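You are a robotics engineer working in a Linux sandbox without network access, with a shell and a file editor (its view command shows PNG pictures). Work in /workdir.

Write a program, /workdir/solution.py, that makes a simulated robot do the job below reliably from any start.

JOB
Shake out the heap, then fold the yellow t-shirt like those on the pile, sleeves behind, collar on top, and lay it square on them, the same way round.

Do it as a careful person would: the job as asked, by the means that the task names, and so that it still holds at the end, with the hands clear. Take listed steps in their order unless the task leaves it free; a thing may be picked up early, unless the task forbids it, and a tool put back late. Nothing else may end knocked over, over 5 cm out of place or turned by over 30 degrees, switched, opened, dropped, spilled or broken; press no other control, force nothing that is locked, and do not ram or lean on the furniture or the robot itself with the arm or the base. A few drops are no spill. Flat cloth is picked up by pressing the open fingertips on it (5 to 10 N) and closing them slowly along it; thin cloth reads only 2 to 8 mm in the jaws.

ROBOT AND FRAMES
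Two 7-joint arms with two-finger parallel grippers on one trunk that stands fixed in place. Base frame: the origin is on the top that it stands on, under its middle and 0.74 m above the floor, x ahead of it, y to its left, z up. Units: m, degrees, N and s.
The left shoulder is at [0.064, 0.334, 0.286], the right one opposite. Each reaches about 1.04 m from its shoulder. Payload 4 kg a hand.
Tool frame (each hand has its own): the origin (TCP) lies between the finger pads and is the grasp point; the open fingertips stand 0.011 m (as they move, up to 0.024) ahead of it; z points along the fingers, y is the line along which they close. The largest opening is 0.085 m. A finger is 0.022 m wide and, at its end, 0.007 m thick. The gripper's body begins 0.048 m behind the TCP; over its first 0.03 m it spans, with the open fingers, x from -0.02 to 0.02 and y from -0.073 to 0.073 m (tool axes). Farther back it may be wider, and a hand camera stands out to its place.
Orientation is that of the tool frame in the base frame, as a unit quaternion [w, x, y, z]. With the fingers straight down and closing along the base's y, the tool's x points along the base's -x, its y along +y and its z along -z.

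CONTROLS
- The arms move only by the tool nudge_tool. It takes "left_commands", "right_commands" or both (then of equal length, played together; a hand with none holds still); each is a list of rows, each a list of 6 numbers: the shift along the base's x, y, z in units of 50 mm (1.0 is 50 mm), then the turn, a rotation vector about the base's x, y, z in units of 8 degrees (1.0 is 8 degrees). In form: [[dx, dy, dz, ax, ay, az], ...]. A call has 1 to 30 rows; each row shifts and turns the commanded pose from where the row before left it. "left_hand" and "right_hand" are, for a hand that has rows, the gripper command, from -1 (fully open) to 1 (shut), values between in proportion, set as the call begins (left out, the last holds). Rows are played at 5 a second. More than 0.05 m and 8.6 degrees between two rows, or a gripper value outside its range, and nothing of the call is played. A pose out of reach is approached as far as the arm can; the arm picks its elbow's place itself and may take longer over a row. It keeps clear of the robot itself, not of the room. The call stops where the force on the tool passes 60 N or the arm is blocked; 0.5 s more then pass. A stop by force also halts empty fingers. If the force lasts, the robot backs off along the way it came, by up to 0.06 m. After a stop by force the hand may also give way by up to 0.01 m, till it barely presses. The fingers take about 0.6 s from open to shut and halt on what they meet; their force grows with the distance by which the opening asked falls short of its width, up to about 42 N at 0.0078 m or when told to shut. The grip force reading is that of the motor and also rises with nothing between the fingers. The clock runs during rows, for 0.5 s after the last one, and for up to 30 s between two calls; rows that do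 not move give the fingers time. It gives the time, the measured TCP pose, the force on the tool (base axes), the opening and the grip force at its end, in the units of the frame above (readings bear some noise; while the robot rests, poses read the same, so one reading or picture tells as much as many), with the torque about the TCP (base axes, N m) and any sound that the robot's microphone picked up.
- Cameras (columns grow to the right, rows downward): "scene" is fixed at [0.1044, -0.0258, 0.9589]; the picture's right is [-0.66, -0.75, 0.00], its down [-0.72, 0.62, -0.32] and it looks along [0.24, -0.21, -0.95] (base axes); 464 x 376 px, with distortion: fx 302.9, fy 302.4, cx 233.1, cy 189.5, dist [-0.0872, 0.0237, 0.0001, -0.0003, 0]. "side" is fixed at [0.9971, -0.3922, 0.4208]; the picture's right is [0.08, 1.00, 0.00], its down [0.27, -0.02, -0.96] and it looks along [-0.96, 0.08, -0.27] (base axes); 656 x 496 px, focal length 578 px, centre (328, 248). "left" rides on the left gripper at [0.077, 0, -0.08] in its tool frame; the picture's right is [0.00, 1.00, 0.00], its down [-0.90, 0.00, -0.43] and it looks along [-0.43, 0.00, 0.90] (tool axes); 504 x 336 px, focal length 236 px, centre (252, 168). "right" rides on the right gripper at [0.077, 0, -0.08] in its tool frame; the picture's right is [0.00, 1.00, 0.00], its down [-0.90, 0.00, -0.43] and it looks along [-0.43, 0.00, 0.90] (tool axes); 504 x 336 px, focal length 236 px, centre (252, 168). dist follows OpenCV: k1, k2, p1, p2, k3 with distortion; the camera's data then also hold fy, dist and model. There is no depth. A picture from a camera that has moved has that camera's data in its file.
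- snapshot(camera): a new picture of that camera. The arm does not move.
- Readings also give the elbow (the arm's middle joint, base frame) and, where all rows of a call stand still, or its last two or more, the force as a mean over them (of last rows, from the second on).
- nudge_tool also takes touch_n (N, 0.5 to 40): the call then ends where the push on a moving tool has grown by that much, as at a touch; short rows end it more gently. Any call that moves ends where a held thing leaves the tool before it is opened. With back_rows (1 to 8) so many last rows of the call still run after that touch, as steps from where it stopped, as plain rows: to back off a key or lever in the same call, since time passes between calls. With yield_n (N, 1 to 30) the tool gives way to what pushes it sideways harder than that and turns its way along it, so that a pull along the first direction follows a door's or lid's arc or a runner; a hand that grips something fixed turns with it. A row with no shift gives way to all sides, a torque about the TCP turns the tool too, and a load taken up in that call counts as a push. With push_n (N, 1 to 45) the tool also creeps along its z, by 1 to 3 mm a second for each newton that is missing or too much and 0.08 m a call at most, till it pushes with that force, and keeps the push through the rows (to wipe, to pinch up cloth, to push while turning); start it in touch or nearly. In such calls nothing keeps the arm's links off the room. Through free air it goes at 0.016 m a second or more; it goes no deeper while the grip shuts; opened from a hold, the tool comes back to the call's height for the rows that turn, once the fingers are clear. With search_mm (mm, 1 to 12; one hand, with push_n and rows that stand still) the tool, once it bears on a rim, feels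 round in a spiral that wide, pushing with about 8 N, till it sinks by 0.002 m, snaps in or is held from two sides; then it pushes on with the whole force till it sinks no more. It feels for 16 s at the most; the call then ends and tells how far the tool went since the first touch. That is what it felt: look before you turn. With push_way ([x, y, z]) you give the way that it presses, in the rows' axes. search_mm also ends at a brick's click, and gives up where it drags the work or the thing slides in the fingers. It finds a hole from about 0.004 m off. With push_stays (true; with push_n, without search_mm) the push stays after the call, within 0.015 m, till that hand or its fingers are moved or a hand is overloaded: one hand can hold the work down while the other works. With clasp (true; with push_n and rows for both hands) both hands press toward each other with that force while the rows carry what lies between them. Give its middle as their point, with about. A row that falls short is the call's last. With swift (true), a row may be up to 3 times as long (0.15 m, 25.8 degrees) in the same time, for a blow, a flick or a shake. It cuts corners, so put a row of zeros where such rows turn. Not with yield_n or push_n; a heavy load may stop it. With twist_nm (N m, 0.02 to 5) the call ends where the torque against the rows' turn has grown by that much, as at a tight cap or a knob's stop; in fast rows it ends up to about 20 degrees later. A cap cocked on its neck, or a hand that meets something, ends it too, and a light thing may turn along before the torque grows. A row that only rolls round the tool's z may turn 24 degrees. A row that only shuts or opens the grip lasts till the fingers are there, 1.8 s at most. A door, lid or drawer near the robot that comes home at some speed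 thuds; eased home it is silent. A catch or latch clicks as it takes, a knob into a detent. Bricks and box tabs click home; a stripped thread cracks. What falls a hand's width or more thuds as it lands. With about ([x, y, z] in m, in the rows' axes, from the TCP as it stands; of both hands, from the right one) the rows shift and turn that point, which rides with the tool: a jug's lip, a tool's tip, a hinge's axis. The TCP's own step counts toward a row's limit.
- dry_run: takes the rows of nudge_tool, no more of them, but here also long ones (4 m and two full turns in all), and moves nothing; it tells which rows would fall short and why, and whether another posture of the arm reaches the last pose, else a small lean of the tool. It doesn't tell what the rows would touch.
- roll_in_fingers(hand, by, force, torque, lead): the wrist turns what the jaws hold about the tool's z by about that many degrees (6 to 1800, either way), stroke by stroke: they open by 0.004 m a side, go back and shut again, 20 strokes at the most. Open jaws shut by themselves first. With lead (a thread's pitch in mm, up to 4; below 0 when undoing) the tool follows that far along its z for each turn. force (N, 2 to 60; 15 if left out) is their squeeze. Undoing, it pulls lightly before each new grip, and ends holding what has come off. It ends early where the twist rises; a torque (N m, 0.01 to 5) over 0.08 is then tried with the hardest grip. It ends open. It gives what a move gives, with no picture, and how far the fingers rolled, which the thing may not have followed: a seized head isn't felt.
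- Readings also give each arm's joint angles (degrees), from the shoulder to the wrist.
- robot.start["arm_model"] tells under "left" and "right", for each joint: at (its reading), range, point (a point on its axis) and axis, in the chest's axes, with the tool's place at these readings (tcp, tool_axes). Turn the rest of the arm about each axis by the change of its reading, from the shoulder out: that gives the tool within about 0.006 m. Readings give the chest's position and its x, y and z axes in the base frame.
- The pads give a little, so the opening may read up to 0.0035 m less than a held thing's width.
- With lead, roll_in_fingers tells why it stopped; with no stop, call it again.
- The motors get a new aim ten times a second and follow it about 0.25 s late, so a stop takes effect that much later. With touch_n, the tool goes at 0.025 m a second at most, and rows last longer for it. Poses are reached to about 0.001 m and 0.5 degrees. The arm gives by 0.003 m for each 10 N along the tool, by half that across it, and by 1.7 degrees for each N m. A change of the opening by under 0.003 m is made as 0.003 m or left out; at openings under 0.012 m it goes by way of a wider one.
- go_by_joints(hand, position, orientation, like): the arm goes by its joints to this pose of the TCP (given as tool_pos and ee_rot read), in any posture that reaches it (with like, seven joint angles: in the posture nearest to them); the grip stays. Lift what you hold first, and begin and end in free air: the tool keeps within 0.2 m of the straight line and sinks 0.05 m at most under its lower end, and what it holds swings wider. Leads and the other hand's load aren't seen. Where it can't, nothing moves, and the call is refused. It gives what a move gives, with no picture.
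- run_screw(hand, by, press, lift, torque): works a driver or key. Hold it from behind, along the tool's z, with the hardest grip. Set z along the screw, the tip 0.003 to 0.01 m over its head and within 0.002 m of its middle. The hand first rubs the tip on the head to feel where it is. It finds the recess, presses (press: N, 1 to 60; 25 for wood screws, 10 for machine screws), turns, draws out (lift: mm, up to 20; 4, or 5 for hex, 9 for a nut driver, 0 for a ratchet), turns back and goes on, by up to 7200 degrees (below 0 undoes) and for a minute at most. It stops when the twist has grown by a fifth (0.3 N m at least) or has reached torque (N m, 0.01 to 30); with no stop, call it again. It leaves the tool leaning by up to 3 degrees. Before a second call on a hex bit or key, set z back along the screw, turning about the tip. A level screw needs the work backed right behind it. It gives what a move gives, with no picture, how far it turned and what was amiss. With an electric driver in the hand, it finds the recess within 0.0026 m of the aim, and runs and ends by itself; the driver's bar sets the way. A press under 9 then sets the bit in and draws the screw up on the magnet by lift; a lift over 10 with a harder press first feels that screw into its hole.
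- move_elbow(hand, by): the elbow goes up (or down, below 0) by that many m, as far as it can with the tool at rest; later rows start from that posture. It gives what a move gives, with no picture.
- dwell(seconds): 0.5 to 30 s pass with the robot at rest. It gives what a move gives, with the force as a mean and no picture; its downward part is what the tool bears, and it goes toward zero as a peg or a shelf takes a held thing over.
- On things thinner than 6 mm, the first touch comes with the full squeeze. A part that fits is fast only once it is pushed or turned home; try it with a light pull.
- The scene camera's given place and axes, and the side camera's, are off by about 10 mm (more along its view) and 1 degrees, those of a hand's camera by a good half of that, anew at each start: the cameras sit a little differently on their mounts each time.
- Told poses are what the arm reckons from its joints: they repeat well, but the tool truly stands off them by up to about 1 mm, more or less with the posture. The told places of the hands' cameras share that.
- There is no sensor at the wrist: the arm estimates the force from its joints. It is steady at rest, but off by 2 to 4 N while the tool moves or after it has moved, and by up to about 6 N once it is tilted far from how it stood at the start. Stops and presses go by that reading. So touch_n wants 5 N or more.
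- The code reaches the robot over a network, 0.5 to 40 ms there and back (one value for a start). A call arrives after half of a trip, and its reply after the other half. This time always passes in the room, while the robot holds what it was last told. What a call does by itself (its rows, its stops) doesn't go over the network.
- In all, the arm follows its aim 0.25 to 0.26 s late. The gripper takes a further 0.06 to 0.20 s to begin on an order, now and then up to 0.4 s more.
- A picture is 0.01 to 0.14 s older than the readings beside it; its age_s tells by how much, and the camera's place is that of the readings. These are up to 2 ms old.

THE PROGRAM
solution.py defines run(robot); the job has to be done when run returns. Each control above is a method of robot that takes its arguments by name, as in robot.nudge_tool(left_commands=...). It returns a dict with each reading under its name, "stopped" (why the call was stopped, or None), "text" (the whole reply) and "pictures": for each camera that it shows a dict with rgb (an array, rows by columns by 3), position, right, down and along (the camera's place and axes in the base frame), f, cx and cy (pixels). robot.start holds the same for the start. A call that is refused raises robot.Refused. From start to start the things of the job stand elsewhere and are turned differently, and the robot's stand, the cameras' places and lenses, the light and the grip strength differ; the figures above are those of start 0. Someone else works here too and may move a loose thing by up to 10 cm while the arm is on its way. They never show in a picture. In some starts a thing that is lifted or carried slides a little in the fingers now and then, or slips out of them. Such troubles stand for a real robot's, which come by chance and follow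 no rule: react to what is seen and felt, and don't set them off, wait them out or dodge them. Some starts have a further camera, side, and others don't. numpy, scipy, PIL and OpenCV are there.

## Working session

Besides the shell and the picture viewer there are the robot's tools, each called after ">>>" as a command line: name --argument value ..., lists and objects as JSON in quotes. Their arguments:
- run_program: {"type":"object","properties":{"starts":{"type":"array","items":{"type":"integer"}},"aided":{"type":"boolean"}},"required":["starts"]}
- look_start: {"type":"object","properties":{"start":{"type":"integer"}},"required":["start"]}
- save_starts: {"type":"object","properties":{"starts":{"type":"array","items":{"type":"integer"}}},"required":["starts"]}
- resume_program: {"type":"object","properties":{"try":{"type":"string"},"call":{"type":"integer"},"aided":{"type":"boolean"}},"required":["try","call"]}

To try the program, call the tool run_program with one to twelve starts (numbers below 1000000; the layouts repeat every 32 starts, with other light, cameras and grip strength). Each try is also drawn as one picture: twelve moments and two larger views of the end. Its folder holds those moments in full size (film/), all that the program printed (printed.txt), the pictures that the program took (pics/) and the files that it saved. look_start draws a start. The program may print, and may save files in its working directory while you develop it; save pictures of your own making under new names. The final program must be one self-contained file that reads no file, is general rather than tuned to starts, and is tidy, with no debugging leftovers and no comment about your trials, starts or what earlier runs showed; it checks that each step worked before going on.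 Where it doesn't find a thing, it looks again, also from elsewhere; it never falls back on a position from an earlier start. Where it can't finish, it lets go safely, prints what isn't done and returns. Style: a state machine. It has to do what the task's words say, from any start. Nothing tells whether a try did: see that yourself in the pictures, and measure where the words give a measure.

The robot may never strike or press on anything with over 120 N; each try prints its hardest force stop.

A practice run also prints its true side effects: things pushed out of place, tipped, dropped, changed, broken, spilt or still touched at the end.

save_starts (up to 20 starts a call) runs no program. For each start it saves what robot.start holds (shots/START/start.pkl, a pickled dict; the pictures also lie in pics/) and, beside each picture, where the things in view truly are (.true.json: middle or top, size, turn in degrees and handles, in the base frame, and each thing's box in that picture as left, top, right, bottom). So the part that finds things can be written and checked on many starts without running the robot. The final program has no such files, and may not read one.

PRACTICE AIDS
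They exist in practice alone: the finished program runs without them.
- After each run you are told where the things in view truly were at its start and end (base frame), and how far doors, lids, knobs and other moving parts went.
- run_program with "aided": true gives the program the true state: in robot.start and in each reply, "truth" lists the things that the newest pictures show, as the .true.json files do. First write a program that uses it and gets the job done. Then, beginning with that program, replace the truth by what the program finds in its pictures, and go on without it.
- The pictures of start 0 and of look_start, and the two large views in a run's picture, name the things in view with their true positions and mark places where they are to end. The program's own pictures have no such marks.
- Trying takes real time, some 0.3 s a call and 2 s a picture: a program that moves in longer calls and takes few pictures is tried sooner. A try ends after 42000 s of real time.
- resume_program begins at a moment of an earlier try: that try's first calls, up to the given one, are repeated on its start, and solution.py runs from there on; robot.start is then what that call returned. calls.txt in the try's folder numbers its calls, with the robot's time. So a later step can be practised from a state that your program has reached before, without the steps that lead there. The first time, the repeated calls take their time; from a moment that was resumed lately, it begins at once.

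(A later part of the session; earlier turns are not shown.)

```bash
                                      (0.035, 0.018, 135, -33, -0.003)]), step=0.07)
        arms.expect_hold(*HANDS)
        arms.let_go(self.by_hem(frame, [(0.025, 0.024, 135, -33, 0.008), (0.005, 0.02, 135, -36, 0.026),
                                        (0.005, 0.1, 135, -36, 0.026)]))
        self.step_back()
        self.see_pile()
        shirt = self.see_shirt()
        body = shirt.body_frame(frame.heading)
        widths = [np.ptp(shirt.span(body, v)) for v in np.arange(0.04, 0.25, 0.03)]
        if min(widths) < 0.32 or max(widths) > 0.38:
            raise Setback("the shirt does not lie flat")
        cuffs = {hand: self.cuff(body, SIGN[hand]) for hand in HANDS}
        if not shirt.shows_print and min(u for u, _ in cuffs.values()) > 0.205:
            return State.FOLD_LEFT
        self.face_up = shirt.shows_print
        self.targets = {hand: (body.xy((u * SIGN[hand], v)), body.heading + 75 * SIGN[hand])
                        for hand, (u, v) in cuffs.items()}
        return State.TAKE_TIPS

    # ---- folding

    def cuff(self, body, sign):
        """How far out (u) a sleeve reaches, at the place (v) where it is best pinched."""
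        uv = body.uv(self.shirt.points[self.shirt.points[:, 0] < TABLE_FRONT + 0.01]) * [sign, 1]
        uv = uv[uv[:, 1] > ARMPIT[1]]
        if len(uv) == 0:
            raise Setback("the shirt is shorter than it should be")
        v = uv[np.argmax(uv @ [0.97, 0.24]), 1] - 0.022
        return (self.shirt.span(body, v) * sign).max(), v

    def fold_left(self):
        self.fold_side(1)
        return State.FOLD_RIGHT

    def fold_right(self):
        self.fold_side(-1)
        return State.FOLD_HALF

    def fold_side(self, sign):
        """Fold one side in: the left hand takes its hem corner and the right hand its cuff."""
        arms, shirt = self.arms, self.shirt
        body = shirt.body_frame(self.DRAPE_HEADING)
        stations = np.arange(0.04, 0.25, 0.01)
        half_width = np.polyfit(stations, [np.ptp(shirt.span(body, v)) / 2 for v in stations], 1)
        strip = self.pile.size[0] - 0.006
        flap = HEM[0] - strip / 2
        holds = {"left": ((shirt.span(body, 0.035) * sign).max(), 0.028, -15 if sign > 0 else -27),
                 "right": (*self.cuff(body, sign), 0)}
        starts, folds, strokes = {}, {}, {}
        for hand, (edge, v, lean_v) in holds.items():
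            half = np.polyval(half_width, v)
            # The second flap makes up for half of what the first one left too wide or too narrow.
            crease = half - (flap if sign > 0 else (flap + 2 * half - strip) / 2)
            start, end = edge - 0.004, 2 * crease - edge + 0.015
            arch = min(0.04, 0.02 + 0.15 * (start - end))
            way = [(start, 0, 0), (start - 0.008, 0.7 * arch, 0), (start - 0.03, arch, 7), (end + 0.02, arch, 35),
                   (end, 0.018, 35), (end - 0.012, 0.026, 35), (end - 0.03, 0.032, 35), (end - 0.03, 0.12, 35)]
            path = [body.pose(sign * u, v, z, 0, sign * lean_u, lean_v) for u, z, lean_u in way]
            starts[hand], folds[hand], strokes[hand] = path[0], path[1:5], path[5:]
        arms.hover(starts, 0.036, {"left": [body.pose(0.2, 0.1, 0.22, 0, 0, -15)],
                                   "right": [body.pose(0.15 * sign, 0.37, 0.3)]})
        arms.pinch(starts)
        arms.expect_hold(*HANDS)
        arms.move(folds, step=0.04, turn=8)
        arms.let_go(strokes)
        self.step_back()
        shirt = self.see_shirt()
        body = shirt.body_frame(body.heading)
        reach = max((shirt.span(body, v) * sign).max() for v in np.arange(0.02, 0.39, 0.02))
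        if reach > (strip if sign < 0 else strip + flap) / 2 + 0.025:
            raise Setback("the side has not stayed folded in")

    def fold_half(self):
        arms, shirt = self.arms, self.shirt
        body = shirt.body_frame(self.DRAPE_HEADING)
        right_edge, left_edge = shirt.span(body, 0.025)
        body = body.shifted((left_edge + right_edge) / 2, 0)
        half = (left_edge - right_edge) / 2 - 0.024
        start = leaned_into_reach("right", body.pose(-half, 0.006, 0, -90, -12))
        if start is None:
            raise Setback("the hem lies out of reach")
        lean = body.axes[0] @ start[4:]

        def paths(frame, way):
            return {hand: [frame.pose(SIGN[hand] * (half + wider), v, z, -90, lean_u, lean_v)
                           for v, z, lean_u, lean_v, wider in way] for hand in HANDS}

        above, down = (paths(body, [row]) for row in [(0.12, 0.25, lean, 0, 0), (0.006, 0, lean, 0, 0)])
        starts = {hand: down[hand][0] for hand in HANDS}
        arms.hover(starts, 0.04, above)
        arms.pinch(starts)
        arms.expect_hold(*HANDS)
        # Lifting the hem straight up draws the collar in from over the table's edge.
        arms.move(paths(body, [(0.012, 0.05, lean, 0, 0.002), (0.02, 0.165, lean, 0, 0.004),
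                               (0.06, 0.165, lean, 0, 0.004), (0.24, 0.135, 0, 0, 0.004)]), step=0.045, turn=8)
        arms.expect_hold(*HANDS)
        collar = self.collar_frame(body)
        arms.move(paths(collar, [(-0.08, 0.09, 0, -5, 0.004), (-0.033, 0.035, 0, -15, 0.004)]), step=0.045, turn=8)
        arms.let_go(paths(collar, [(-0.021, 0.04, 0, -15, 0.004), (0.004, 0.04, 0, -10, 0.004),
                                   (0.004, 0.13, 0, 0, 0.004)]))
        self.step_back(self.PACKET_VIEW)
        self.see_shirt(0.012)
        return State.STACK

    def collar_frame(self, body):
        """The frame at the middle of the strip's far end, as the hands see it on their way."""
        uv = np.vstack([body.uv(Shirt(self.arms.look(hand), 0.006).points) for hand in HANDS])
        uv = uv[(uv[:, 1] > 0.3) & (np.abs(uv[:, 0]) < 0.15)]
        if len(uv) < 1000:
            raise Setback("the collar is not where it should be")
        far = np.percentile(uv[:, 1], 99.7)
        shoulders = uv[np.abs(uv[:, 1] - far + 0.05) < 0.015, 0]
        return body.shifted(np.percentile(shoulders, [0.5, 99.5]).mean(), far)

    # ---- stacking

    def stack(self):
        arms, pile = self.arms, self.see_pile()
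        packet, size = rectangle(self.shirt.points, self.DRAPE_HEADING)
        if np.abs(size - pile.size).max() > 0.04:
            raise Setback("the packet has not the size of those on the pile")
        self.targets = {hand: (packet.xy((SIGN[hand] * size[0] / 2, size[1] / 2 - 0.018)),
                               packet.heading + 45 * SIGN[hand]) for hand in HANDS}
        self.aim(dict.fromkeys(HANDS, self.shirt), 0.04)
        starts = {hand: pose(*(point - 0.02 * unit(outward)), 0.003, packet.heading + 90 + 45 * SIGN[hand],
                             *(-6 * unit(outward))) for hand, (point, outward) in self.targets.items()}
        arms.hover(starts, 0.052, {hand: [raised(starts[hand], 0.22)] for hand in HANDS})
        arms.pinch(starts, {hand: -0.012 * SIGN[hand] * packet.axes[0] for hand in HANDS})
        arms.expect_hold(*HANDS)
        left, right = (packet.uv(arms.pose(hand)) for hand in HANDS)
        grip, half = packet.shifted(*(left + right) / 2), (left[0] - right[0]) / 2

        def paths(way):
            """Rows of frame, v, z, the turn that follows the cloth's flip, leans and extra width."""
            return {hand: [frame.pose(SIGN[hand] * (half + wider), v, z, 90 + SIGN[hand] * flip,
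                                      -SIGN[hand] * lean_out, lean_v)
                           for frame, v, z, flip, lean_out, lean_v, wider in way] for hand in HANDS}

        top = pile.frame.shifted(0, -pile.size[1] / 2)
        hold = 0.038
        arms.move(paths([(grip, -0.01, 0.05, 35, 12, 0, 0), (grip, -0.06, 0.17, 15, 22, 0, 0),
                         (grip, -0.08, 0.31, 0, 25, 0, 0)]), step=0.045, turn=8)
        arms.expect_hold(*HANDS)
        arms.move(paths([(top, 0.26, 0.31, 0, 25, 0, 0), (top, 0.26, 0.25, 0, 25, 0, 0)]), step=0.06)
        arms.expect_hold(*HANDS)
        arms.move(paths([(top, 0.22, 0.22, -5, 25, 0, 0), (top, 0.14, 0.15, -20, 25, -5, 0),
                         (top, 0.07, 0.09, -40, 28, -10, 0), (top, hold, 0.066, -50, 30, -10, 0)]),
                  step=0.035, turn=8)
        arms.let_go(paths([(top, hold - 0.008, 0.07, -50, 30, -10, 0.012),
                           (top, hold - 0.025, 0.072, -50, 30, -10, 0.04),
                           (top, hold - 0.015, 0.16, -50, 30, -10, 0.045)]), 0.03)
        return State.INSPECT

    def inspect(self):
        self.step_back()
        pile = self.pile
        shirt = Shirt(self.arms.look("left"), PILE_TOP + 0.008)
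        if shirt.area < 0.02:
            raise Setback("the shirt is not on the pile")
        edges = np.percentile(pile.frame.uv(shirt.points), [0.2, 99.8], axis=0)
        if np.abs(edges - [-pile.size / 2, pile.size / 2]).max() > 0.025 or not shirt.shows_print:
            raise Setback("the shirt does not lie square on the pile")
        return State.DONE

    # ---- setbacks

    def recover(self):
        arms = self.arms
        holding = [hand for hand in HANDS if arms.holds(hand)]
        if not holding:
            return State.SURVEY
        self.holder, self.grabs = holding[0], 1
        free = OTHER[self.holder]
        arms.move({hand: [self.clear_of_table(hand)] for hand in HANDS}, {free: OPEN})
        arms.move({self.holder: [level(self.holder, HANG_X, 0.1 * SIGN[self.holder], 0.6, lean=60)],
                   free: [level(free, 0.5, 0.3 * SIGN[free], 0.35, lean=60)]})
        arms.raise_elbows(HANDS)
        return State.REGRASP

    def put_down(self):
        """Lower whatever is held onto the table, let go of it and lift the hands clear."""
        arms = self.arms
        try:
            holding = [hand for hand in HANDS if arms.holds(hand)]
            if holding:
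                arms.move({hand: [self.clear_of_table(hand)] for hand in HANDS})
                arms.move({hand: [pose(0.38, -0.13 + 0.12 * SIGN[hand], z) for z in (0.4, 0.1)] for hand in HANDS})
            arms.grip(HANDS, OPEN)
            self.step_back()
        except Setback as setback:
            print(f"While letting go: {setback}.")


def run(robot):
    Job(robot).run()
E
cat > dev/tail.py <<'E'


# ======================================================== debug tail (not part of the deliverable)
import os, pickle, time as _time, traceback
_LOG = open('log.txt', 'w')
def say(*a): print(*a, file=_LOG, flush=True)
class Halt(Exception): pass
class Spy:
    def __init__(s, robot):
        s.r = robot; s.start = robot.start; s.Refused = robot.Refused; s.n = 0; s.t0 = _time.time(); s.log = []; s.job = None; s.last = robot.start; s.cams = list(robot.start['pictures']) or ['side', 'scene']
    def note(s, name, r, k):
        s.n += 1; s.last = r; a = Arms(s); a.readings = r
        extra = ' '.join(f'{x}={k[x]:.2g}' for x in k if x.endswith(('_hand', '_n')))
        rows = max([len(k[x]) for x in k if x.endswith('commands')] or [0])
        say(s.n, s.job.state.name, name, rows, extra, 't', r.get('time'), 'real %.0f' % (_time.time() - s.t0), 'stop', r.get('stopped'))
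        for h in HANDS:
            p = a.pose(h); say('     ', h[0], np.round(p[:3], 3).tolist(), np.round(p[3:]).astype(int).tolist(), r.get(h + '_opening'), r.get(h + '_ft_force'), [round(v) for v in r.get(h + '_joint angles')], 'e', np.round(r[h + '_elbow'], 2).tolist())
        for l in r['text'].split('\n'):
            if l and not l.startswith(('time', 'left', 'right', 'chest')): say('      #', l)
        return r
    def nudge_tool(s, **k):
        r = s.note('nudge', s.r.nudge_tool(**k), k)
        if WATCH(s.job.state, k): s.snapshot('side' if 'side' in s.cams else 'scene', 'w')
        return r
    def dwell(s, **k): return s.note('dwell', s.r.dwell(**k), k)
    def move_elbow(s, **k): return s.note('elbow', s.r.move_elbow(**k), k)
    def snapshot(s, camera, tag=''):
        r = s.r.snapshot(camera=camera); s.n += 1; r = dict(r); truth = r.pop('truth', None)
        say(s.n, 'snap', camera, tag, 'idx', len(s.log))
        for t in truth or []:
            if 'yellow t' in t['name']: say('      truth', t['own_corners'], t['neck'], t['lies_open'], t['top_z'])
            if 'blue t' in t['name'] and camera == 'left': say('      pile', t['centre'], t['yaw'] - 90)
        s.log.append((s.job.state.name + tag, camera, r['pictures'][camera], truth, {k: v for k, v in s.last.items() if k not in ('pictures', 'text')}))
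        s.save()
        return r
    def save(s): pickle.dump(s.log, open('log.pkl', 'wb'))
def _traced(owner, name, show):
    f = owner[name] if isinstance(owner, dict) else getattr(owner, name)
    def g(*a, **k):
        r = f(*a, **k); say('   >', name, show(r, *a)); return r
    if isinstance(owner, dict): owner[name] = g
    else: setattr(owner, name, g)
_fr = lambda f: '%s %.1f' % (np.round(f.origin, 3).tolist(), f.heading)
_traced(globals(), 'lowest_tail', lambda r, *a: r.round(3))
_traced(globals(), 'rectangle', lambda r, *a: (_fr(r[0]), r[1].round(3)))
_traced(Shirt, 'fit', lambda r, *a: (round(r[0], 4), _fr(r[1]), 'print', a[0].shows_print))
_traced(Shirt, 'corner', lambda r, *a: (None if r is None else r.round(3), 'near', np.round(a[1], 3), round(a[2])))
def _prof(sh, f):
    uv = f.uv(sh.points); out = []
    for v in np.arange(0.02, 0.48, 0.05):
        u = uv[np.abs(uv[:, 1] - v) < 0.003, 0]
        if len(u): out.append((int(u.min() * 1000), int(u.max() * 1000)))
    return out
_traced(Shirt, 'body_frame', lambda r, *a: (_fr(r), _prof(a[0], r), 'print', a[0].shows_print))
_traced(Job, 'collar_frame', lambda r, *a: _fr(r))
_traced(Job, 'cuff', lambda r, *a: np.round(r, 3))
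class SpiedJob(Job):
    def step(s):
        say('STATE', s.state.name, 't', s.arms.time, 'face_up', s.face_up, 'span', s.span, 'grabs', s.grabs)
        if os.environ.get('STORE'): s.arms.robot.r.job = {k: (v.name if k == 'state' else (v.frame.origin, v.frame.heading, v.size) if k == 'pile' and v else v) for k, v in s.__dict__.items() if k not in ('arms', 'shirt')}; s.arms.robot.r.store(os.environ['STORE'] + '_' + s.state.name)
        s.seen = getattr(s, 'seen', []) + [s.state.name]
        if HALT(s) or s.state.name == os.environ.get('HALT'): raise Halt()
        super().step()
_print = print
def print(*a, **k):
    if 'file' not in k: say('PRINT', *a)
    _print(*a, **k)
def run(robot):
    spy = Spy(robot); job = spy.job = SpiedJob(spy)
    if os.environ.get('RESUME'):
        d = dict(robot.job); d['state'] = State[d['state']]; d['pile'] = d['pile'] and Pile(Frame(*d['pile'][:2]), d['pile'][2]); d['seen'] = []; job.__dict__.update(d)
        job.shirt = Shirt(job.arms.look('right'))
    try:
        SETUP(job)
        job.run()
    except Halt: print('halted at', job.state.name)
    except Exception: print(traceback.format_exc())
    for c in spy.cams:
        if c in ('side', 'scene'): spy.snapshot(c, 'end')
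E
cat > dev/cfg_mock.py <<'E'
WATCH = lambda state, k: False
HALT = lambda job: job.seen.count('RECOVER') > int(os.environ.get('REC', 0))
SETUP = lambda job: None
E
cat > dev/build.sh <<'E'
#!/bin/sh
# build.sh cfg out
cd /workdir; cat dev/final.py dev/tail.py dev/cfg_$1.py > $2
E
chmod +x dev/build.sh; dev/build.sh mock mock/p.py; cat dev/render.py | head -40; STORE=h1 timeout 570 python3 dev/mock.py /workdir/mock/p.py 1 heap m1; cat runs/m1/log.txt | cut -c1-190 | grep -v "^      [lr] " | head -120
```

```text
import numpy as np, cv2
from cloth import *
def box(c,h,yaw=0):
    cs,sn=np.cos(np.radians(yaw)),np.sin(np.radians(yaw))
    V=np.array([[a,b,d] for a in(-1,1) for b in(-1,1) for d in(-1,1)])*h@np.array([[cs,sn,0],[-sn,cs,0],[0,0,1]])+c
    return V,np.array([[1,5,7],[1,7,3],[0,1,3],[0,3,2],[4,6,7],[4,7,5],[0,4,5],[0,5,1],[2,3,7],[2,7,6]])
def tube(a,b,r,n=8):
    a,b=np.array(a,float),np.array(b,float); z=(b-a)/np.linalg.norm(b-a); x=np.cross(z,[0.3,0.5,0.81]); x/=np.linalg.norm(x); y=np.cross(z,x)
    m=4; V=np.array([a+(b-a)*j/m+r*(x*np.cos(t)+y*np.sin(t)) for j in range(m+1) for t in np.arange(n)*2*np.pi/n])
    return V,np.array([t for j in range(m) for i in range(n) for t in([j*n+i,j*n+(i+1)%n,j*n+n+i],[j*n+(i+1)%n,j*n+n+(i+1)%n,j*n+n+i])])
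def render(cl,cam,extra=(),W=504,H=336):
    pos,R=np.array(cam['position']),np.array([cam['right'],cam['down'],cam['along']]); f=cam['f']
    jj,ii=np.mgrid[:H,:W]; ray=np.stack([(ii-cam['cx'])/f,(jj-cam['cy'])/f,np.ones((H,W))],-1)@R
    t=-pos[2]/np.where(np.abs(ray[...,2])<1e-6,1e-6,ray[...,2]); p=pos+ray*t[...,None]
    img=np.full((H,W,3),(165,162,155),np.float32); zb=np.zeros((H,W),np.float32)
    for m,c in(((p[...,0]<0.55)&(p[...,0]>-0.25)&(p[...,1]>-0.382)&(p[...,1]<0.65),(150,118,90)),((p[...,0]<0.39)&(p[...,0]>-0.25)&(p[...,1]<-0.385)&(p[...,1]>-1.4),(115,160,130))):
        m&=t>0; img[m]=c; zb[m]=1/(t[m]+0.02)
    V=[cl.x[:,:3].astype(float)];T=[TRI];col=[np.tile([225,185,45],(len(TRI),1))]; n=cl.N
    px,py,pa=cl.pile
    for (v,tt),c in [(box([px,py,0.031],[0.122,0.1075,0.01],pa),(55,105,190)),(box([px-0.01,py-0.005,0.01],[0.122,0.1075,0.01],pa-3),(35,100,60)),(tube([0,0,0],[0,0,1],0.025),(80,85,110)),(tube([0,0,0],[0,0,0.1],0.045),(70,70,80))]+list(extra):
        V.append(v);T.append(tt+n);n+=len(v);col.append(np.tile(c,(len(tt),1)))
    V=np.vstack(V);T=np.vstack(T);col=np.vstack(col).astype(np.float32)
    q=(V-pos)@R.T; z=np.where(q[:,2]>0.01,1/np.maximum(q[:,2],1e-3),-1)
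    ib=-np.ones((H,W),np.int32); bb=np.zeros((H,W,4),np.float32)
    raster(v4(np.c_[cam['cx']+f*q[:,0]*z,cam['cy']+f*q[:,1]*z,z]),i32(T),i32([len(T),W,H]),zb,ib,bb)
    N=np.cross(V[T[:,1]]-V[T[:,0]],V[T[:,2]]-V[T[:,0]]); N/=np.linalg.norm(N,axis=1)[:,None]+1e-12
    facing=np.sum(N*(pos-V[T[:,0]]),1)>0; N*=np.where(facing,1,-1)[:,None]
    sh=0.55+0.45*np.clip(N@np.array([0.3,0.35,0.88]),-0.3,1)
    m=ib>=0; k=ib[m]; c=col[k].copy(); isc=k<len(TRI); kc=k[isc]; b=bb[m][isc]
    uv=UV[TRI[kc,0]]*(1-b[:,:1]-b[:,1:2])+UV[TRI[kc,1]]*b[:,:1]+UV[TRI[kc,2]]*b[:,1:2]
    pr=np.zeros(len(kc),bool)
    for u,v,r in PRINT: pr|=np.hypot(uv[:,0]-u,uv[:,1]-v)<r
    cc=c[isc]; cc[pr&FRONT[kc]&facing[kc]]=(60,150,200); c[isc]=cc
    img[m]=c*sh[k][:,None]
    return np.clip(cv2.GaussianBlur(img,(0,0),0.6)+np.random.randn(H,W,3)*2,0,255).astype(np.uint8)
PRINT=[(0.0,0.33,0.022),(0.04,0.35,0.01),(-0.04,0.31,0.013)]
def lookat(eye,tgt,up=(0,0,1),f=400):
    a=np.array(tgt,float)-eye; a/=np.linalg.norm(a); r=np.cross(a,up); r/=np.linalg.norm(r)
    return dict(position=np.array(eye,float),right=r,down=np.cross(a,r),along=a,f=f,cx=252,cy=168)
PICK_UP: the left hand holds no cloth.
halted at RECOVER
m1 sim 10 real 53 x 0.005 0.155 (-.122 .122) y -0.517 -0.348 (.1075) z 0.001 0.040 neck [ 0.118 -0.424  0.015]
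[]
STATE SURVEY t 0 face_up False span None grabs 0
1 SURVEY nudge 11 left_hand=-1 right_hand=-1 t 2.7 real 17 stop None
2 snap right  idx 0
      truth [[0.314, -0.137, 0.001], [0.376, -0.135, 0.001], [0.266, -0.204, 0.001], [0.302, -0.12, 0.003]] [0.336, -0.144, 0.015] 0 0.04
3 snap left  idx 1
      truth [[0.314, -0.137, 0.001], [0.376, -0.135, 0.001], [0.266, -0.204, 0.001], [0.302, -0.12, 0.003]] [0.336, -0.144, 0.015] 0 0.04
      pile [0.3317022004702574, 0.29504056168026976, 0.031] -14.99542500730621
   > rectangle ('[0.328, 0.291] -15.6', array([0.216, 0.245]))
STATE PICK_UP t 2.7 face_up False span None grabs 0
4 PICK_UP nudge 7  t 4.6 real 28 stop None
5 PICK_UP nudge 5  t 6.1 real 36 stop None
6 snap left  idx 2
      truth [[0.315, -0.136, 0.001], [0.382, -0.122, 0.001], [0.266, -0.204, 0.001], [0.303, -0.12, 0.003]] [0.336, -0.144, 0.015] 0 0.04
      pile [0.3317022004702574, 0.29504056168026976, 0.031] -14.99542500730621
7 PICK_UP nudge 5  t 7.6 real 43 stop None
8 PICK_UP nudge 1 left_hand=1 t 9.5 real 53 stop None
PRINT PICK_UP: the left hand holds no cloth.
STATE RECOVER t 9.5 face_up False span None grabs 0
PRINT halted at RECOVER
9 snap side end idx 3
      truth [[0.315, -0.135, 0.001], [0.382, -0.116, 0.001], [0.266, -0.204, 0.001], [0.304, -0.12, 0.003]] [0.336, -0.145, 0.015] 0 0.04
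10 snap scene end idx 4
      truth [[0.315, -0.135, 0.001], [0.382, -0.116, 0.001], [0.266, -0.204, 0.001], [0.304, -0.12, 0.003]] [0.336, -0.145, 0.015] 0 0.04
```

```bash
cd /workdir; ls; ls dev; wc -l dev/final.py dev/tail.py dev/mock.py; cat dev/build.sh; cat dev/cfg_mock.py
```

```text
dev
mock
pics
runs
shots
solution.py
start0
view
base.py
build.sh
cfg_mock.py
clear.py
cloth.py
exp1.py
exp2.py
exp3.py
exp4.py
exp5.py
exp6.py
exp7.py
final.py
fitik.py
fitik2.py
jit.py
kin.py
kmock.py
mf.py
mock.py
montage.py
ort.py
piles.pkl
piles_all.pkl
render.py
show.py
t1.py
t2.py
tail.py
 1000 dev/final.py
   79 dev/tail.py
  179 dev/mock.py
 1258 total
#!/bin/sh
# build.sh cfg out
cd /workdir; cat dev/final.py dev/tail.py dev/cfg_$1.py > $2
WATCH = lambda state, k: False
HALT = lambda job: job.seen.count('RECOVER') > int(os.environ.get('REC', 0))
SETUP = lambda job: None
```

```bash
cd /workdir; sed -n 1,520p dev/final.py
```

```text
"""Shake out a heaped t-shirt, fold it, and lay it on the pile of folded shirts.

The job is a state machine (class Job):

  SURVEY      find the shirt and the pile
  PICK_UP     take the heap anywhere, lift it and shake it out
  REGRASP     hand over hand, take the lowest point, until two corners are held
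  LAY_OUT     shake the shirt between the hands, draw it onto the table, read its outline
  TAKE_TIPS   take both sleeve tips; laying it out by them bares the hem
  TAKE_HEM    take both hem corners
  TURN_OVER   if it would come to lie face up: lay it crosswise and change hands
  DRAPE       lay it flat and face down, hem toward the robot
  FOLD_LEFT, FOLD_RIGHT   fold each side with its sleeve onto the back
  FOLD_HALF   bring the hem up to the shoulders
  STACK       take the packet by its shoulders and turn it over onto the pile
  INSPECT     compare it with the pile
  RECOVER     after a setback, begin again from what is still held

Lengths are in m and angles in degrees. A pose is [x, y, z, yaw, lean x, lean y]: the place of
the fingertips, the heading of the hand's camera side (the jaws close at right angles to it),
and how far the fingers point away from straight down, toward x and toward y.
"""
from enum import Enum, auto

import cv2
import numpy as np
from scipy import ndimage
from scipy.spatial.transform import Rotation

# The robot and its table.
HANDS = ("left", "right")
SIGN = {"left": 1, "right": -1}
OTHER = {"left": "right", "right": "left"}
SHOULDER = {"left": np.array([0.06, 0.33, 0.286]), "right": np.array([0.06, -0.33, 0.286])}
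TIP_AHEAD = 0.024       # shut fingertips ahead of the TCP
WRIST_BEHIND = 0.334    # wrist behind the fingertips
OPEN = 0.085
EMPTY = 0.0008          # shut jaws that read less than this hold nothing
FREE_ROWS = 212         # rows of a hand's picture that its own fingers leave free
TABLE_FRONT = 0.55
TABLE_RIGHT = -0.38
HANG_X = 0.44           # the shirt is hung up here, on the middle line, over the table
TIME_LIMIT = 430.0

# The shirt, lying flat: u across it, v from the hem toward the collar.
HEM, ARMPIT, CUFF = (0.175, 0.0), (0.173, 0.285), (0.214, 0.283)
TIP, SHOULDER_SEAM, NECK = (0.253, 0.385), (0.15, 0.443), (0.056, 0.478)
PILE_TOP = 0.041


class Setback(Exception):
    """A step did not work, but the job can be taken up again."""


class GiveUp(Exception):
    """The job cannot be finished."""


# ---------------------------------------------------------------- geometry

def unit(heading):
    return np.array([np.cos(np.radians(heading)), np.sin(np.radians(heading))])


def heading_of(vector):
    return np.degrees(np.arctan2(vector[1], vector[0]))


def nearest_angle(angle, near, period=360):
    return near + (angle - near + period / 2) % period - period / 2


def pose(x, y, z, yaw=0.0, lean_x=0.0, lean_y=0.0):
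    return np.array([x, y, z, yaw, lean_x, lean_y], float)


def raised(place, by):
    return place + pose(0, 0, by)


def at_height(place, z):
    return raised(place, z - place[2])


def orientation(place):
    lean = Rotation.from_rotvec([place[5], -place[4], 0], degrees=True)
    return lean * Rotation.from_euler("xz", [180, place[3]], degrees=True)


def finger_axis(place):
    return orientation(place).apply([0, 0, 1])


def wrist_of(place):
    return place[:3] - WRIST_BEHIND * finger_axis(place)


def level(hand, x, y, z, lean=88):
    """A pose with the fingers about level, pointing at the other hand's side, camera on top."""
    return pose(x, y, z, -90 * SIGN[hand], 0, -lean * SIGN[hand])


def within_reach(hand, place):
    return 0.255 < np.linalg.norm(wrist_of(place) - SHOULDER[hand]) < 0.71


def leaned_into_reach(hand, place):
    """The pose, leaned about the jaws' closing line as little as brings it within reach."""
    for lean in sorted(range(-27, 28, 3), key=abs):
        leaned = place + pose(0, 0, 0, 0, *(lean * unit(place[3])))
        if within_reach(hand, leaned):
            return leaned
    return None


def pinch_pose(hand, point, closing):
    """A reachable pose at a point of the table whose jaws close about along a heading."""
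    toward = heading_of(point - SHOULDER[hand][:2])
    for off in (0, 20, -20, 40, -40, 60, -60, 90):
        yaw = nearest_angle(closing + off + 90, toward, 180)
        place = leaned_into_reach(hand, pose(*point, 0, yaw))
        if place is not None:
            return place
    raise Setback("the cloth lies out of reach")


class Frame:
    """Axes on the table: v along a heading, u to the left of it."""

    def __init__(self, origin, heading):
        self.origin, self.heading = np.array(origin, float), heading
        self.axes = np.array([unit(heading + 90), unit(heading)])

    def xy(self, uv):
        return self.origin + np.asarray(uv) @ self.axes

    def uv(self, xy):
        return (np.asarray(xy)[..., :2] - self.origin) @ self.axes.T

    def shifted(self, u, v, turn=0.0):
        return Frame(self.xy((u, v)), self.heading + turn)

    def pose(self, u, v, z, yaw=0.0, lean_u=0.0, lean_v=0.0):
        return pose(*self.xy((u, v)), z, self.heading + yaw, *(np.array([lean_u, lean_v]) @ self.axes))


# ---------------------------------------------------------------- seeing

def colour_ratios(picture):
    """Logarithms of red over green and of blue over green, and the green itself."""
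    rgb = cv2.GaussianBlur(picture["rgb"].astype(np.float32), (0, 0), 0.6) + 6
    return np.log(rgb[..., 0] / rgb[..., 1]), np.log(rgb[..., 2] / rgb[..., 1]), rgb[..., 1]


def yellow(picture):
    red, blue, green = colour_ratios(picture)
    plain = -blue - 1.5 * np.abs(red - 0.15) > 0.5
    glaring = (green > 225) & (-blue > 0.15) & (-blue > 3.5 * red) & (red > -0.05)
    return plain | glaring


def project(picture, points):
    """Columns and rows at which points show in a picture."""
    rays = points - picture["position"]
    scale = picture["f"] / np.maximum(rays @ picture["along"], 1e-3)
    return picture["cx"] + scale * (rays @ picture["right"]), picture["cy"] + scale * (rays @ picture["down"])


def largest_part(mask):
    labels, count = ndimage.label(mask)
    if count == 0:
        return mask
    return labels == 1 + np.argmax(np.bincount(labels.ravel())[1:])


class TopView:
    """A picture laid onto a level plane, as a grid over the table."""

    CELL = 0.002
    CORNER = np.array([-0.1, -0.55])
    SHAPE = (400, 650)

    def __init__(self, picture, height):
        cells = np.moveaxis(np.indices(self.SHAPE), 0, -1) * self.CELL + self.CORNER
        columns, rows = project(picture, np.dstack([cells, np.full(self.SHAPE, height)]))
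        self.maps = columns.astype(np.float32), rows.astype(np.float32)

    def sample(self, image):
        return cv2.remap(image.astype(np.float32), *self.maps, cv2.INTER_LINEAR)

    def blob(self, mask):
        """The largest patch of a picture's mask, on the grid and without holes."""
        patch = largest_part(ndimage.binary_opening(self.sample(mask) > 0.5, iterations=2))
        return ndimage.binary_fill_holes(patch)

    def points(self, cells):
        return np.argwhere(cells) * self.CELL + self.CORNER


class Shirt:
    """The yellow cloth as one picture shows it from above."""

    def __init__(self, picture, height=0.008):
        view = TopView(picture, height)
        self.cells = view.blob(yellow(picture))
        self.points = view.points(self.cells)
        self.area = len(self.points) * TopView.CELL ** 2
        red, blue, _ = colour_ratios(picture)
        print_cells = (view.sample(blue - red) > 0.2) & self.cells
        self.shows_print = print_cells.sum() * TopView.CELL ** 2 > 1.5e-4

    def corner(self, near, outward, radius=0.06):
        """The point near a place that lies farthest along a heading, or None."""
        points = self.points[np.linalg.norm(self.points - near, axis=1) < radius]
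        if len(points) < 30:
            return None
        reach = points @ unit(outward)
        tip = points[reach > reach.max() - 0.004].mean(axis=0)
        return tip + (reach.max() - tip @ unit(outward)) * unit(outward)

    def fit(self, outline, frame):
        """Lay an outline on the cloth's edge, starting from a frame: the misfit and its frame."""
        gap = ndimage.distance_transform_edt(self.cells == ndimage.binary_erosion(self.cells))
        gap = np.minimum(gap * TopView.CELL, 0.04)
        dots = np.concatenate([np.linspace(a, b, int(np.linalg.norm(b - a) / 0.015) + 1, endpoint=False)
                               for a, b in zip(outline, outline[1:])])
        dots = dots[dots[:, 1] > 0.11]
        shifts = np.mgrid[-0.06:0.061:0.005, -0.11:0.031:0.005].reshape(2, -1).T
        best = np.inf, frame
        for turn in range(-18, 19, 2):
            turned = frame.shifted(0, 0, turn)
            places = turned.xy(shifts[:, None] + dots)
            cells = np.clip(np.rint((places - TopView.CORNER) / TopView.CELL), 0, np.array(TopView.SHAPE) - 1)
            misfit = gap[tuple(cells.astype(int).T)].T
            misfit = np.where(places[..., 0] > TABLE_FRONT + 0.03, np.minimum(misfit, 0.015), misfit).mean(axis=1)
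            if misfit.min() < best[0]:
                best = misfit.min(), turned.shifted(*shifts[misfit.argmin()])
        return best

    def span(self, frame, v):
        """The least and the greatest u of the cloth at a v of a frame."""
        uv = frame.uv(self.points)
        across = uv[np.abs(uv[:, 1] - v) < 0.003, 0]
        if len(across) == 0:
            raise Setback("the shirt is shorter than it should be")
        return np.array([across.min(), across.max()])

    def body_frame(self, heading):
        """The frame of a shirt that lies hem first, from the middle of its hem along its sides."""
        frame = Frame(self.points.mean(axis=0), heading)
        for _ in range(2):
            frame = frame.shifted(0, np.percentile(frame.uv(self.points)[:, 1], 0.5))
            stations = np.arange(0.04, 0.22, 0.01)
            slope, offset = np.polyfit(stations, [self.span(frame, v).mean() for v in stations], 1)
            frame = frame.shifted(offset, 0, np.degrees(np.arctan(slope)))
        return frame


def rectangle(points, heading):
    """The frame at the middle of the rectangle round some points, and its width and length."""
    angle = cv2.minAreaRect((points * 1000).astype(np.float32))[2]
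    frame = Frame(points.mean(axis=0), nearest_angle(angle, heading, 90))
    low, high = np.percentile(frame.uv(points), [0.2, 99.8], axis=0)
    return frame.shifted(*(low + high) / 2), high - low


class Pile:
    """The top shirt of the pile; its frame's v points away from the collar."""

    def __init__(self, frame, size):
        self.frame, self.size = frame, size
        self.corners = frame.xy(np.array([[1, 1], [1, -1], [-1, -1], [-1, 1]]) * size / 2)

    @classmethod
    def find(cls, picture):
        view = TopView(picture, PILE_TOP - 0.006)
        red, blue, _ = colour_ratios(picture)
        on_table = project(picture, np.array([[HANG_X, TABLE_RIGHT + 0.1, 0.0]]))[0][0]
        dyed = (red < -0.25) & (blue - red > 0.3)
        dyed[:, max(int(on_table), 0):] = False
        cells = view.blob(dyed)
        if cells.sum() * TopView.CELL ** 2 < 0.03:
            return None
        top_colour = np.median(view.sample(blue)[cells])
        points = view.points(view.blob(dyed & (np.abs(blue - top_colour) < 0.4)))
        if len(points) * TopView.CELL ** 2 < 0.03:
            return None
        frame, size = rectangle(points, 0)
        return cls(frame, size) if 0.17 < size.min() and size.max() < 0.3 else None


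def hanging_cloth(pictures, y):
    """The points of space below the hanging place that every picture shows as yellow cloth."""
    cell = 0.004
    grid = np.moveaxis(np.mgrid[HANG_X - 0.16:HANG_X + 0.16:cell, y - 0.14:y + 0.14:cell, 0.05:0.6:cell], 0, -1)
    cloth = np.ones(grid.shape[:3], bool)
    for picture in pictures:
        mask = largest_part(ndimage.binary_opening(yellow(picture)[:FREE_ROWS]))
        mask = ndimage.binary_dilation(ndimage.binary_fill_holes(mask))
        columns, rows = (np.rint(a).astype(int) for a in project(picture, grid))
        seen = (columns >= 0) & (columns < mask.shape[1]) & (rows >= 0) & (rows < mask.shape[0])
        cloth &= seen & mask[np.where(seen, rows, 0), np.where(seen, columns, 0)]
    return grid[largest_part(cloth)]


def lowest_tail(cloth):
    """The middle of the lowest few centimetres of hanging cloth, at the height of its end."""
    bottom = np.partition(cloth[:, 2], 3)[3]
    end = cloth[cloth[:, 2] <= bottom + 0.005]
    end = end[np.argmin(np.linalg.norm(end - np.median(end, axis=0), axis=1))]
    tail = cloth[(cloth[:, 2] < bottom + 0.03) & (np.linalg.norm(cloth[:, :2] - end[:2], axis=1) < 0.035)]
    return np.r_[(tail[:, :2].mean(axis=0) + end[:2]) / 2, bottom]


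def mirrored(point):
    return -point[0], point[1]


def hung_from(left, right, between):
    """The part of the shirt's outline between two held corners, in the frame of the hands."""
    left, right, between = np.array(left), np.array(right), np.array(between)
    across = (left - right) / np.linalg.norm(left - right)
    points = np.vstack([left, between, right]) - (left + right) / 2
    return np.c_[points @ across, np.abs(points @ [-across[1], across[0]])]


_SLEEVE_AND_COLLAR = [ARMPIT, CUFF, TIP, SHOULDER_SEAM, NECK, mirrored(NECK), mirrored(SHOULDER_SEAM)]
BY_HEM_CORNER_AND_TIP = hung_from(HEM, mirrored(TIP), _SLEEVE_AND_COLLAR)
BY_TIPS = hung_from(TIP, mirrored(TIP), [CUFF, ARMPIT, HEM, mirrored(HEM), mirrored(ARMPIT), mirrored(CUFF)])


# ---------------------------------------------------------------- moving

class Arms:
    """Both arms, moved by poses of the fingertips."""

    def __init__(self, robot):
        self.robot, self.readings = robot, robot.start

    @property
    def time(self):
        return self.readings["time"]

    def pose(self, hand):
        w, x, y, z = self.readings[hand + "_ee_rot"]
        turn = Rotation.from_quat([x, y, z, w])
        axis = turn.apply([0, 0, 1])
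        lean = np.degrees(np.arccos(np.clip(-axis[2], -1, 1))) * unit(heading_of(axis))
        place = pose(*(self.readings[hand + "_tool_pos"] + TIP_AHEAD * axis), 0, *lean)
        yaw = heading_of((Rotation.from_rotvec([lean[1], -lean[0], 0], degrees=True).inv() * turn).apply([1, 0, 0]))
        # Of the yaws a full turn apart, the one that the wrist's last joint stands at.
        toward = heading_of(place[:2] - SHOULDER[hand][:2])
        place[3] = nearest_angle(yaw, toward - SIGN[hand] * self.readings[hand + "_joint angles"][6])
        return place

    def holds(self, hand):
        return EMPTY < self.readings[hand + "_opening"] < 0.02

    def expect_hold(self, *hands):
        for hand in hands:
            if not self.holds(hand):
                raise Setback(f"the {hand} hand holds no cloth")

    def tension(self):
        """How hard the cloth draws the hands toward each other."""
        return (self.readings["right_ft_force"][1] - self.readings["left_ft_force"][1]) / 2

    def look(self, camera):
        return self.robot.snapshot(camera=camera)["pictures"][camera]

    def _call(self, control, **arguments):
        try:
            self.readings = control(**arguments)
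        except self.robot.Refused as refusal:
            raise Setback(f"a move was refused ({refusal})") from None
        if self.readings["stopped"] and "touch_n" not in arguments:
            raise Setback(f"a move was stopped ({self.readings['stopped']})")

    def _play(self, rows, widths, **options):
        for hand, width in widths.items():
            options[hand + "_hand"] = float(np.clip(1 - 2 * width / OPEN, -1, 1))
        for first in range(0, max(map(len, rows.values())), 30):
            commands = {hand + "_commands": np.asarray(part[first:first + 30], float).tolist()
                        for hand, part in rows.items()}
            self._call(self.robot.nudge_tool, **commands, **options)

    def move(self, paths, widths=None, step=0.09, turn=20, **options):
        """Lead each hand through its poses, in step, by at most so much a row."""
        widths = widths or {}
        paths = {**{hand: [self.pose(hand)] for hand in widths}, **paths}
        here = {hand: self.pose(hand) for hand in paths}
        rows = {hand: [] for hand in paths}
        for leg in range(max(map(len, paths.values()))):
            goals = {hand: path[min(leg, len(path) - 1)] for hand, path in paths.items()}
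            count = max(max(np.linalg.norm(goal[:3] - here[hand][:3]) / step,
                            np.linalg.norm(goal[3:] - here[hand][3:]) / turn) for hand, goal in goals.items())
            for hand, goal in goals.items():
                places = np.linspace(here[hand], goal, max(int(np.ceil(count)), 1) + 1)
                rows[hand] += [self._row(a, b) for a, b in zip(places, places[1:])]
            here = goals
        if step > 0.045 or turn > 8:
            options["swift"] = True
        self._play(rows, widths, **options)

    @staticmethod
    def _row(start, end):
        shift = end[:3] - start[:3] - TIP_AHEAD * (finger_axis(end) - finger_axis(start))
        turn = (orientation(end) * orientation(start).inv()).as_rotvec(degrees=True)
        return np.r_[shift / 0.05, turn / 8]

    def grip(self, hands, width, **options):
        self._play({hand: np.zeros((1, 6)) for hand in hands}, dict.fromkeys(hands, width), **options)

    def wait(self, seconds):
        self._call(self.robot.dwell, seconds=seconds)

    def shake(self, hands, height, times=2):
        down, up = [0, 0, -height / 0.05, 0, 0, 0], [0, 0, height / 0.05, 0, 0, 0]
        self._play({hand: [down, up] * times for hand in hands}, {}, swift=True)
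        self.expect_hold(*hands)

    def raise_elbows(self, hands, limit=35):
        """Bring up an elbow that has swung far round the line from shoulder to wrist."""
        for hand in hands:
            line = wrist_of(self.pose(hand)) - SHOULDER[hand]
            out = np.cross(line, self.readings[hand + "_elbow"] - SHOULDER[hand])
            upright = np.cross(line, [0, 0, 1])
            if out @ upright < np.cos(np.radians(limit)) * np.linalg.norm(out) * np.linalg.norm(upright):
                self._call(self.robot.move_elbow, hand=hand, by=0.3)

    def hover(self, places, width, via=None, height=0.07):
        """Bring the opened hands above their places."""
        via = via or {}
        self.move({hand: via.get(hand, []) + [raised(place, height)] for hand, place in places.items()},
                  dict.fromkeys(places, width))
        self.raise_elbows(places)

    def pinch(self, places, slack=None):
        """Press the fingertips on flat cloth and close them along it, shifting by the slack."""
        self.move({hand: [raised(place, 0.003 + 0.011 * np.sin(np.radians(np.linalg.norm(place[4:]))))]
                   for hand, place in places.items()}, step=0.035, turn=8)
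        rows = {hand: np.zeros((3, 6)) for hand in places}
        for hand, shift in (slack or {}).items():
            rows[hand][2, :2] = shift / 0.05
        self._play(rows, {}, push_n=7)
        self.grip(places, 0, push_n=7)

    def let_go(self, paths, width=0.024):
        """Open a little and follow paths that stroke the pinched cloth flat."""
        self.grip(paths, width)
        self.move(paths, step=0.06)


# ---------------------------------------------------------------- the job

class State(Enum):
    SURVEY = auto()
    PICK_UP = auto()
    REGRASP = auto()
    LAY_OUT = auto()
    TAKE_TIPS = auto()
    TAKE_HEM = auto()
    TURN_OVER = auto()
    DRAPE = auto()
    FOLD_LEFT = auto()
    FOLD_RIGHT = auto()
    FOLD_HALF = auto()
    STACK = auto()
    INSPECT = auto()
    RECOVER = auto()
    DONE = auto()


class Job:
    """Each state is the method of its name, which returns the next state."""

    TABLE_VIEW = pose(0.305, -0.12, 0.476, 0, 11)
    PACKET_VIEW = pose(0.37, -0.12, 0.34, 0, 11)
    PILE_VIEW = pose(0.32, 0.27, 0.336, 0, 11)
    DRAPE_HEADING = -6
    HEM_HOLD = 0.153        # half the distance of the hands that hold the hem

    def __init__(self, robot):
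        self.arms = Arms(robot)
        self.state = State.SURVEY
        self.pile = None        # the pile, as last seen
        self.shirt = None       # the shirt, as last seen
        self.heaped = True      # the shirt still lies as it was found
        self.holder = None      # the hand by which the shirt hangs
        self.grabs = 0          # lowest points taken since it was picked up
        self.span = None        # distance of the hands that spreads it
        self.targets = {}       # corners to take next: hand -> (point, outward heading)
        self.face_up = False    # draped by its hem as it is, it would lie face up

    def run(self):
        try:
            while self.state is not State.DONE:
                if self.arms.time > TIME_LIMIT:
                    raise GiveUp("the time is up")
                self.step()
            print("The shirt lies folded on the pile.")
        except GiveUp as reason:
            self.put_down()
            print(f"Not done: the shirt is not neatly folded on the pile; {reason} ({self.state.name}).")

    def step(self):
        try:
            self.state = getattr(self, self.state.name.lower())()
        except Setback as setback:
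            print(f"{self.state.name}: {setback}.")
            if self.state is State.RECOVER:
                self.arms.wait(2)
            self.state = State.RECOVER

    # ---- looking

    def clear_of_table(self, hand):
        place = self.arms.pose(hand)
        return at_height(place, max(place[2], 0.18))
```

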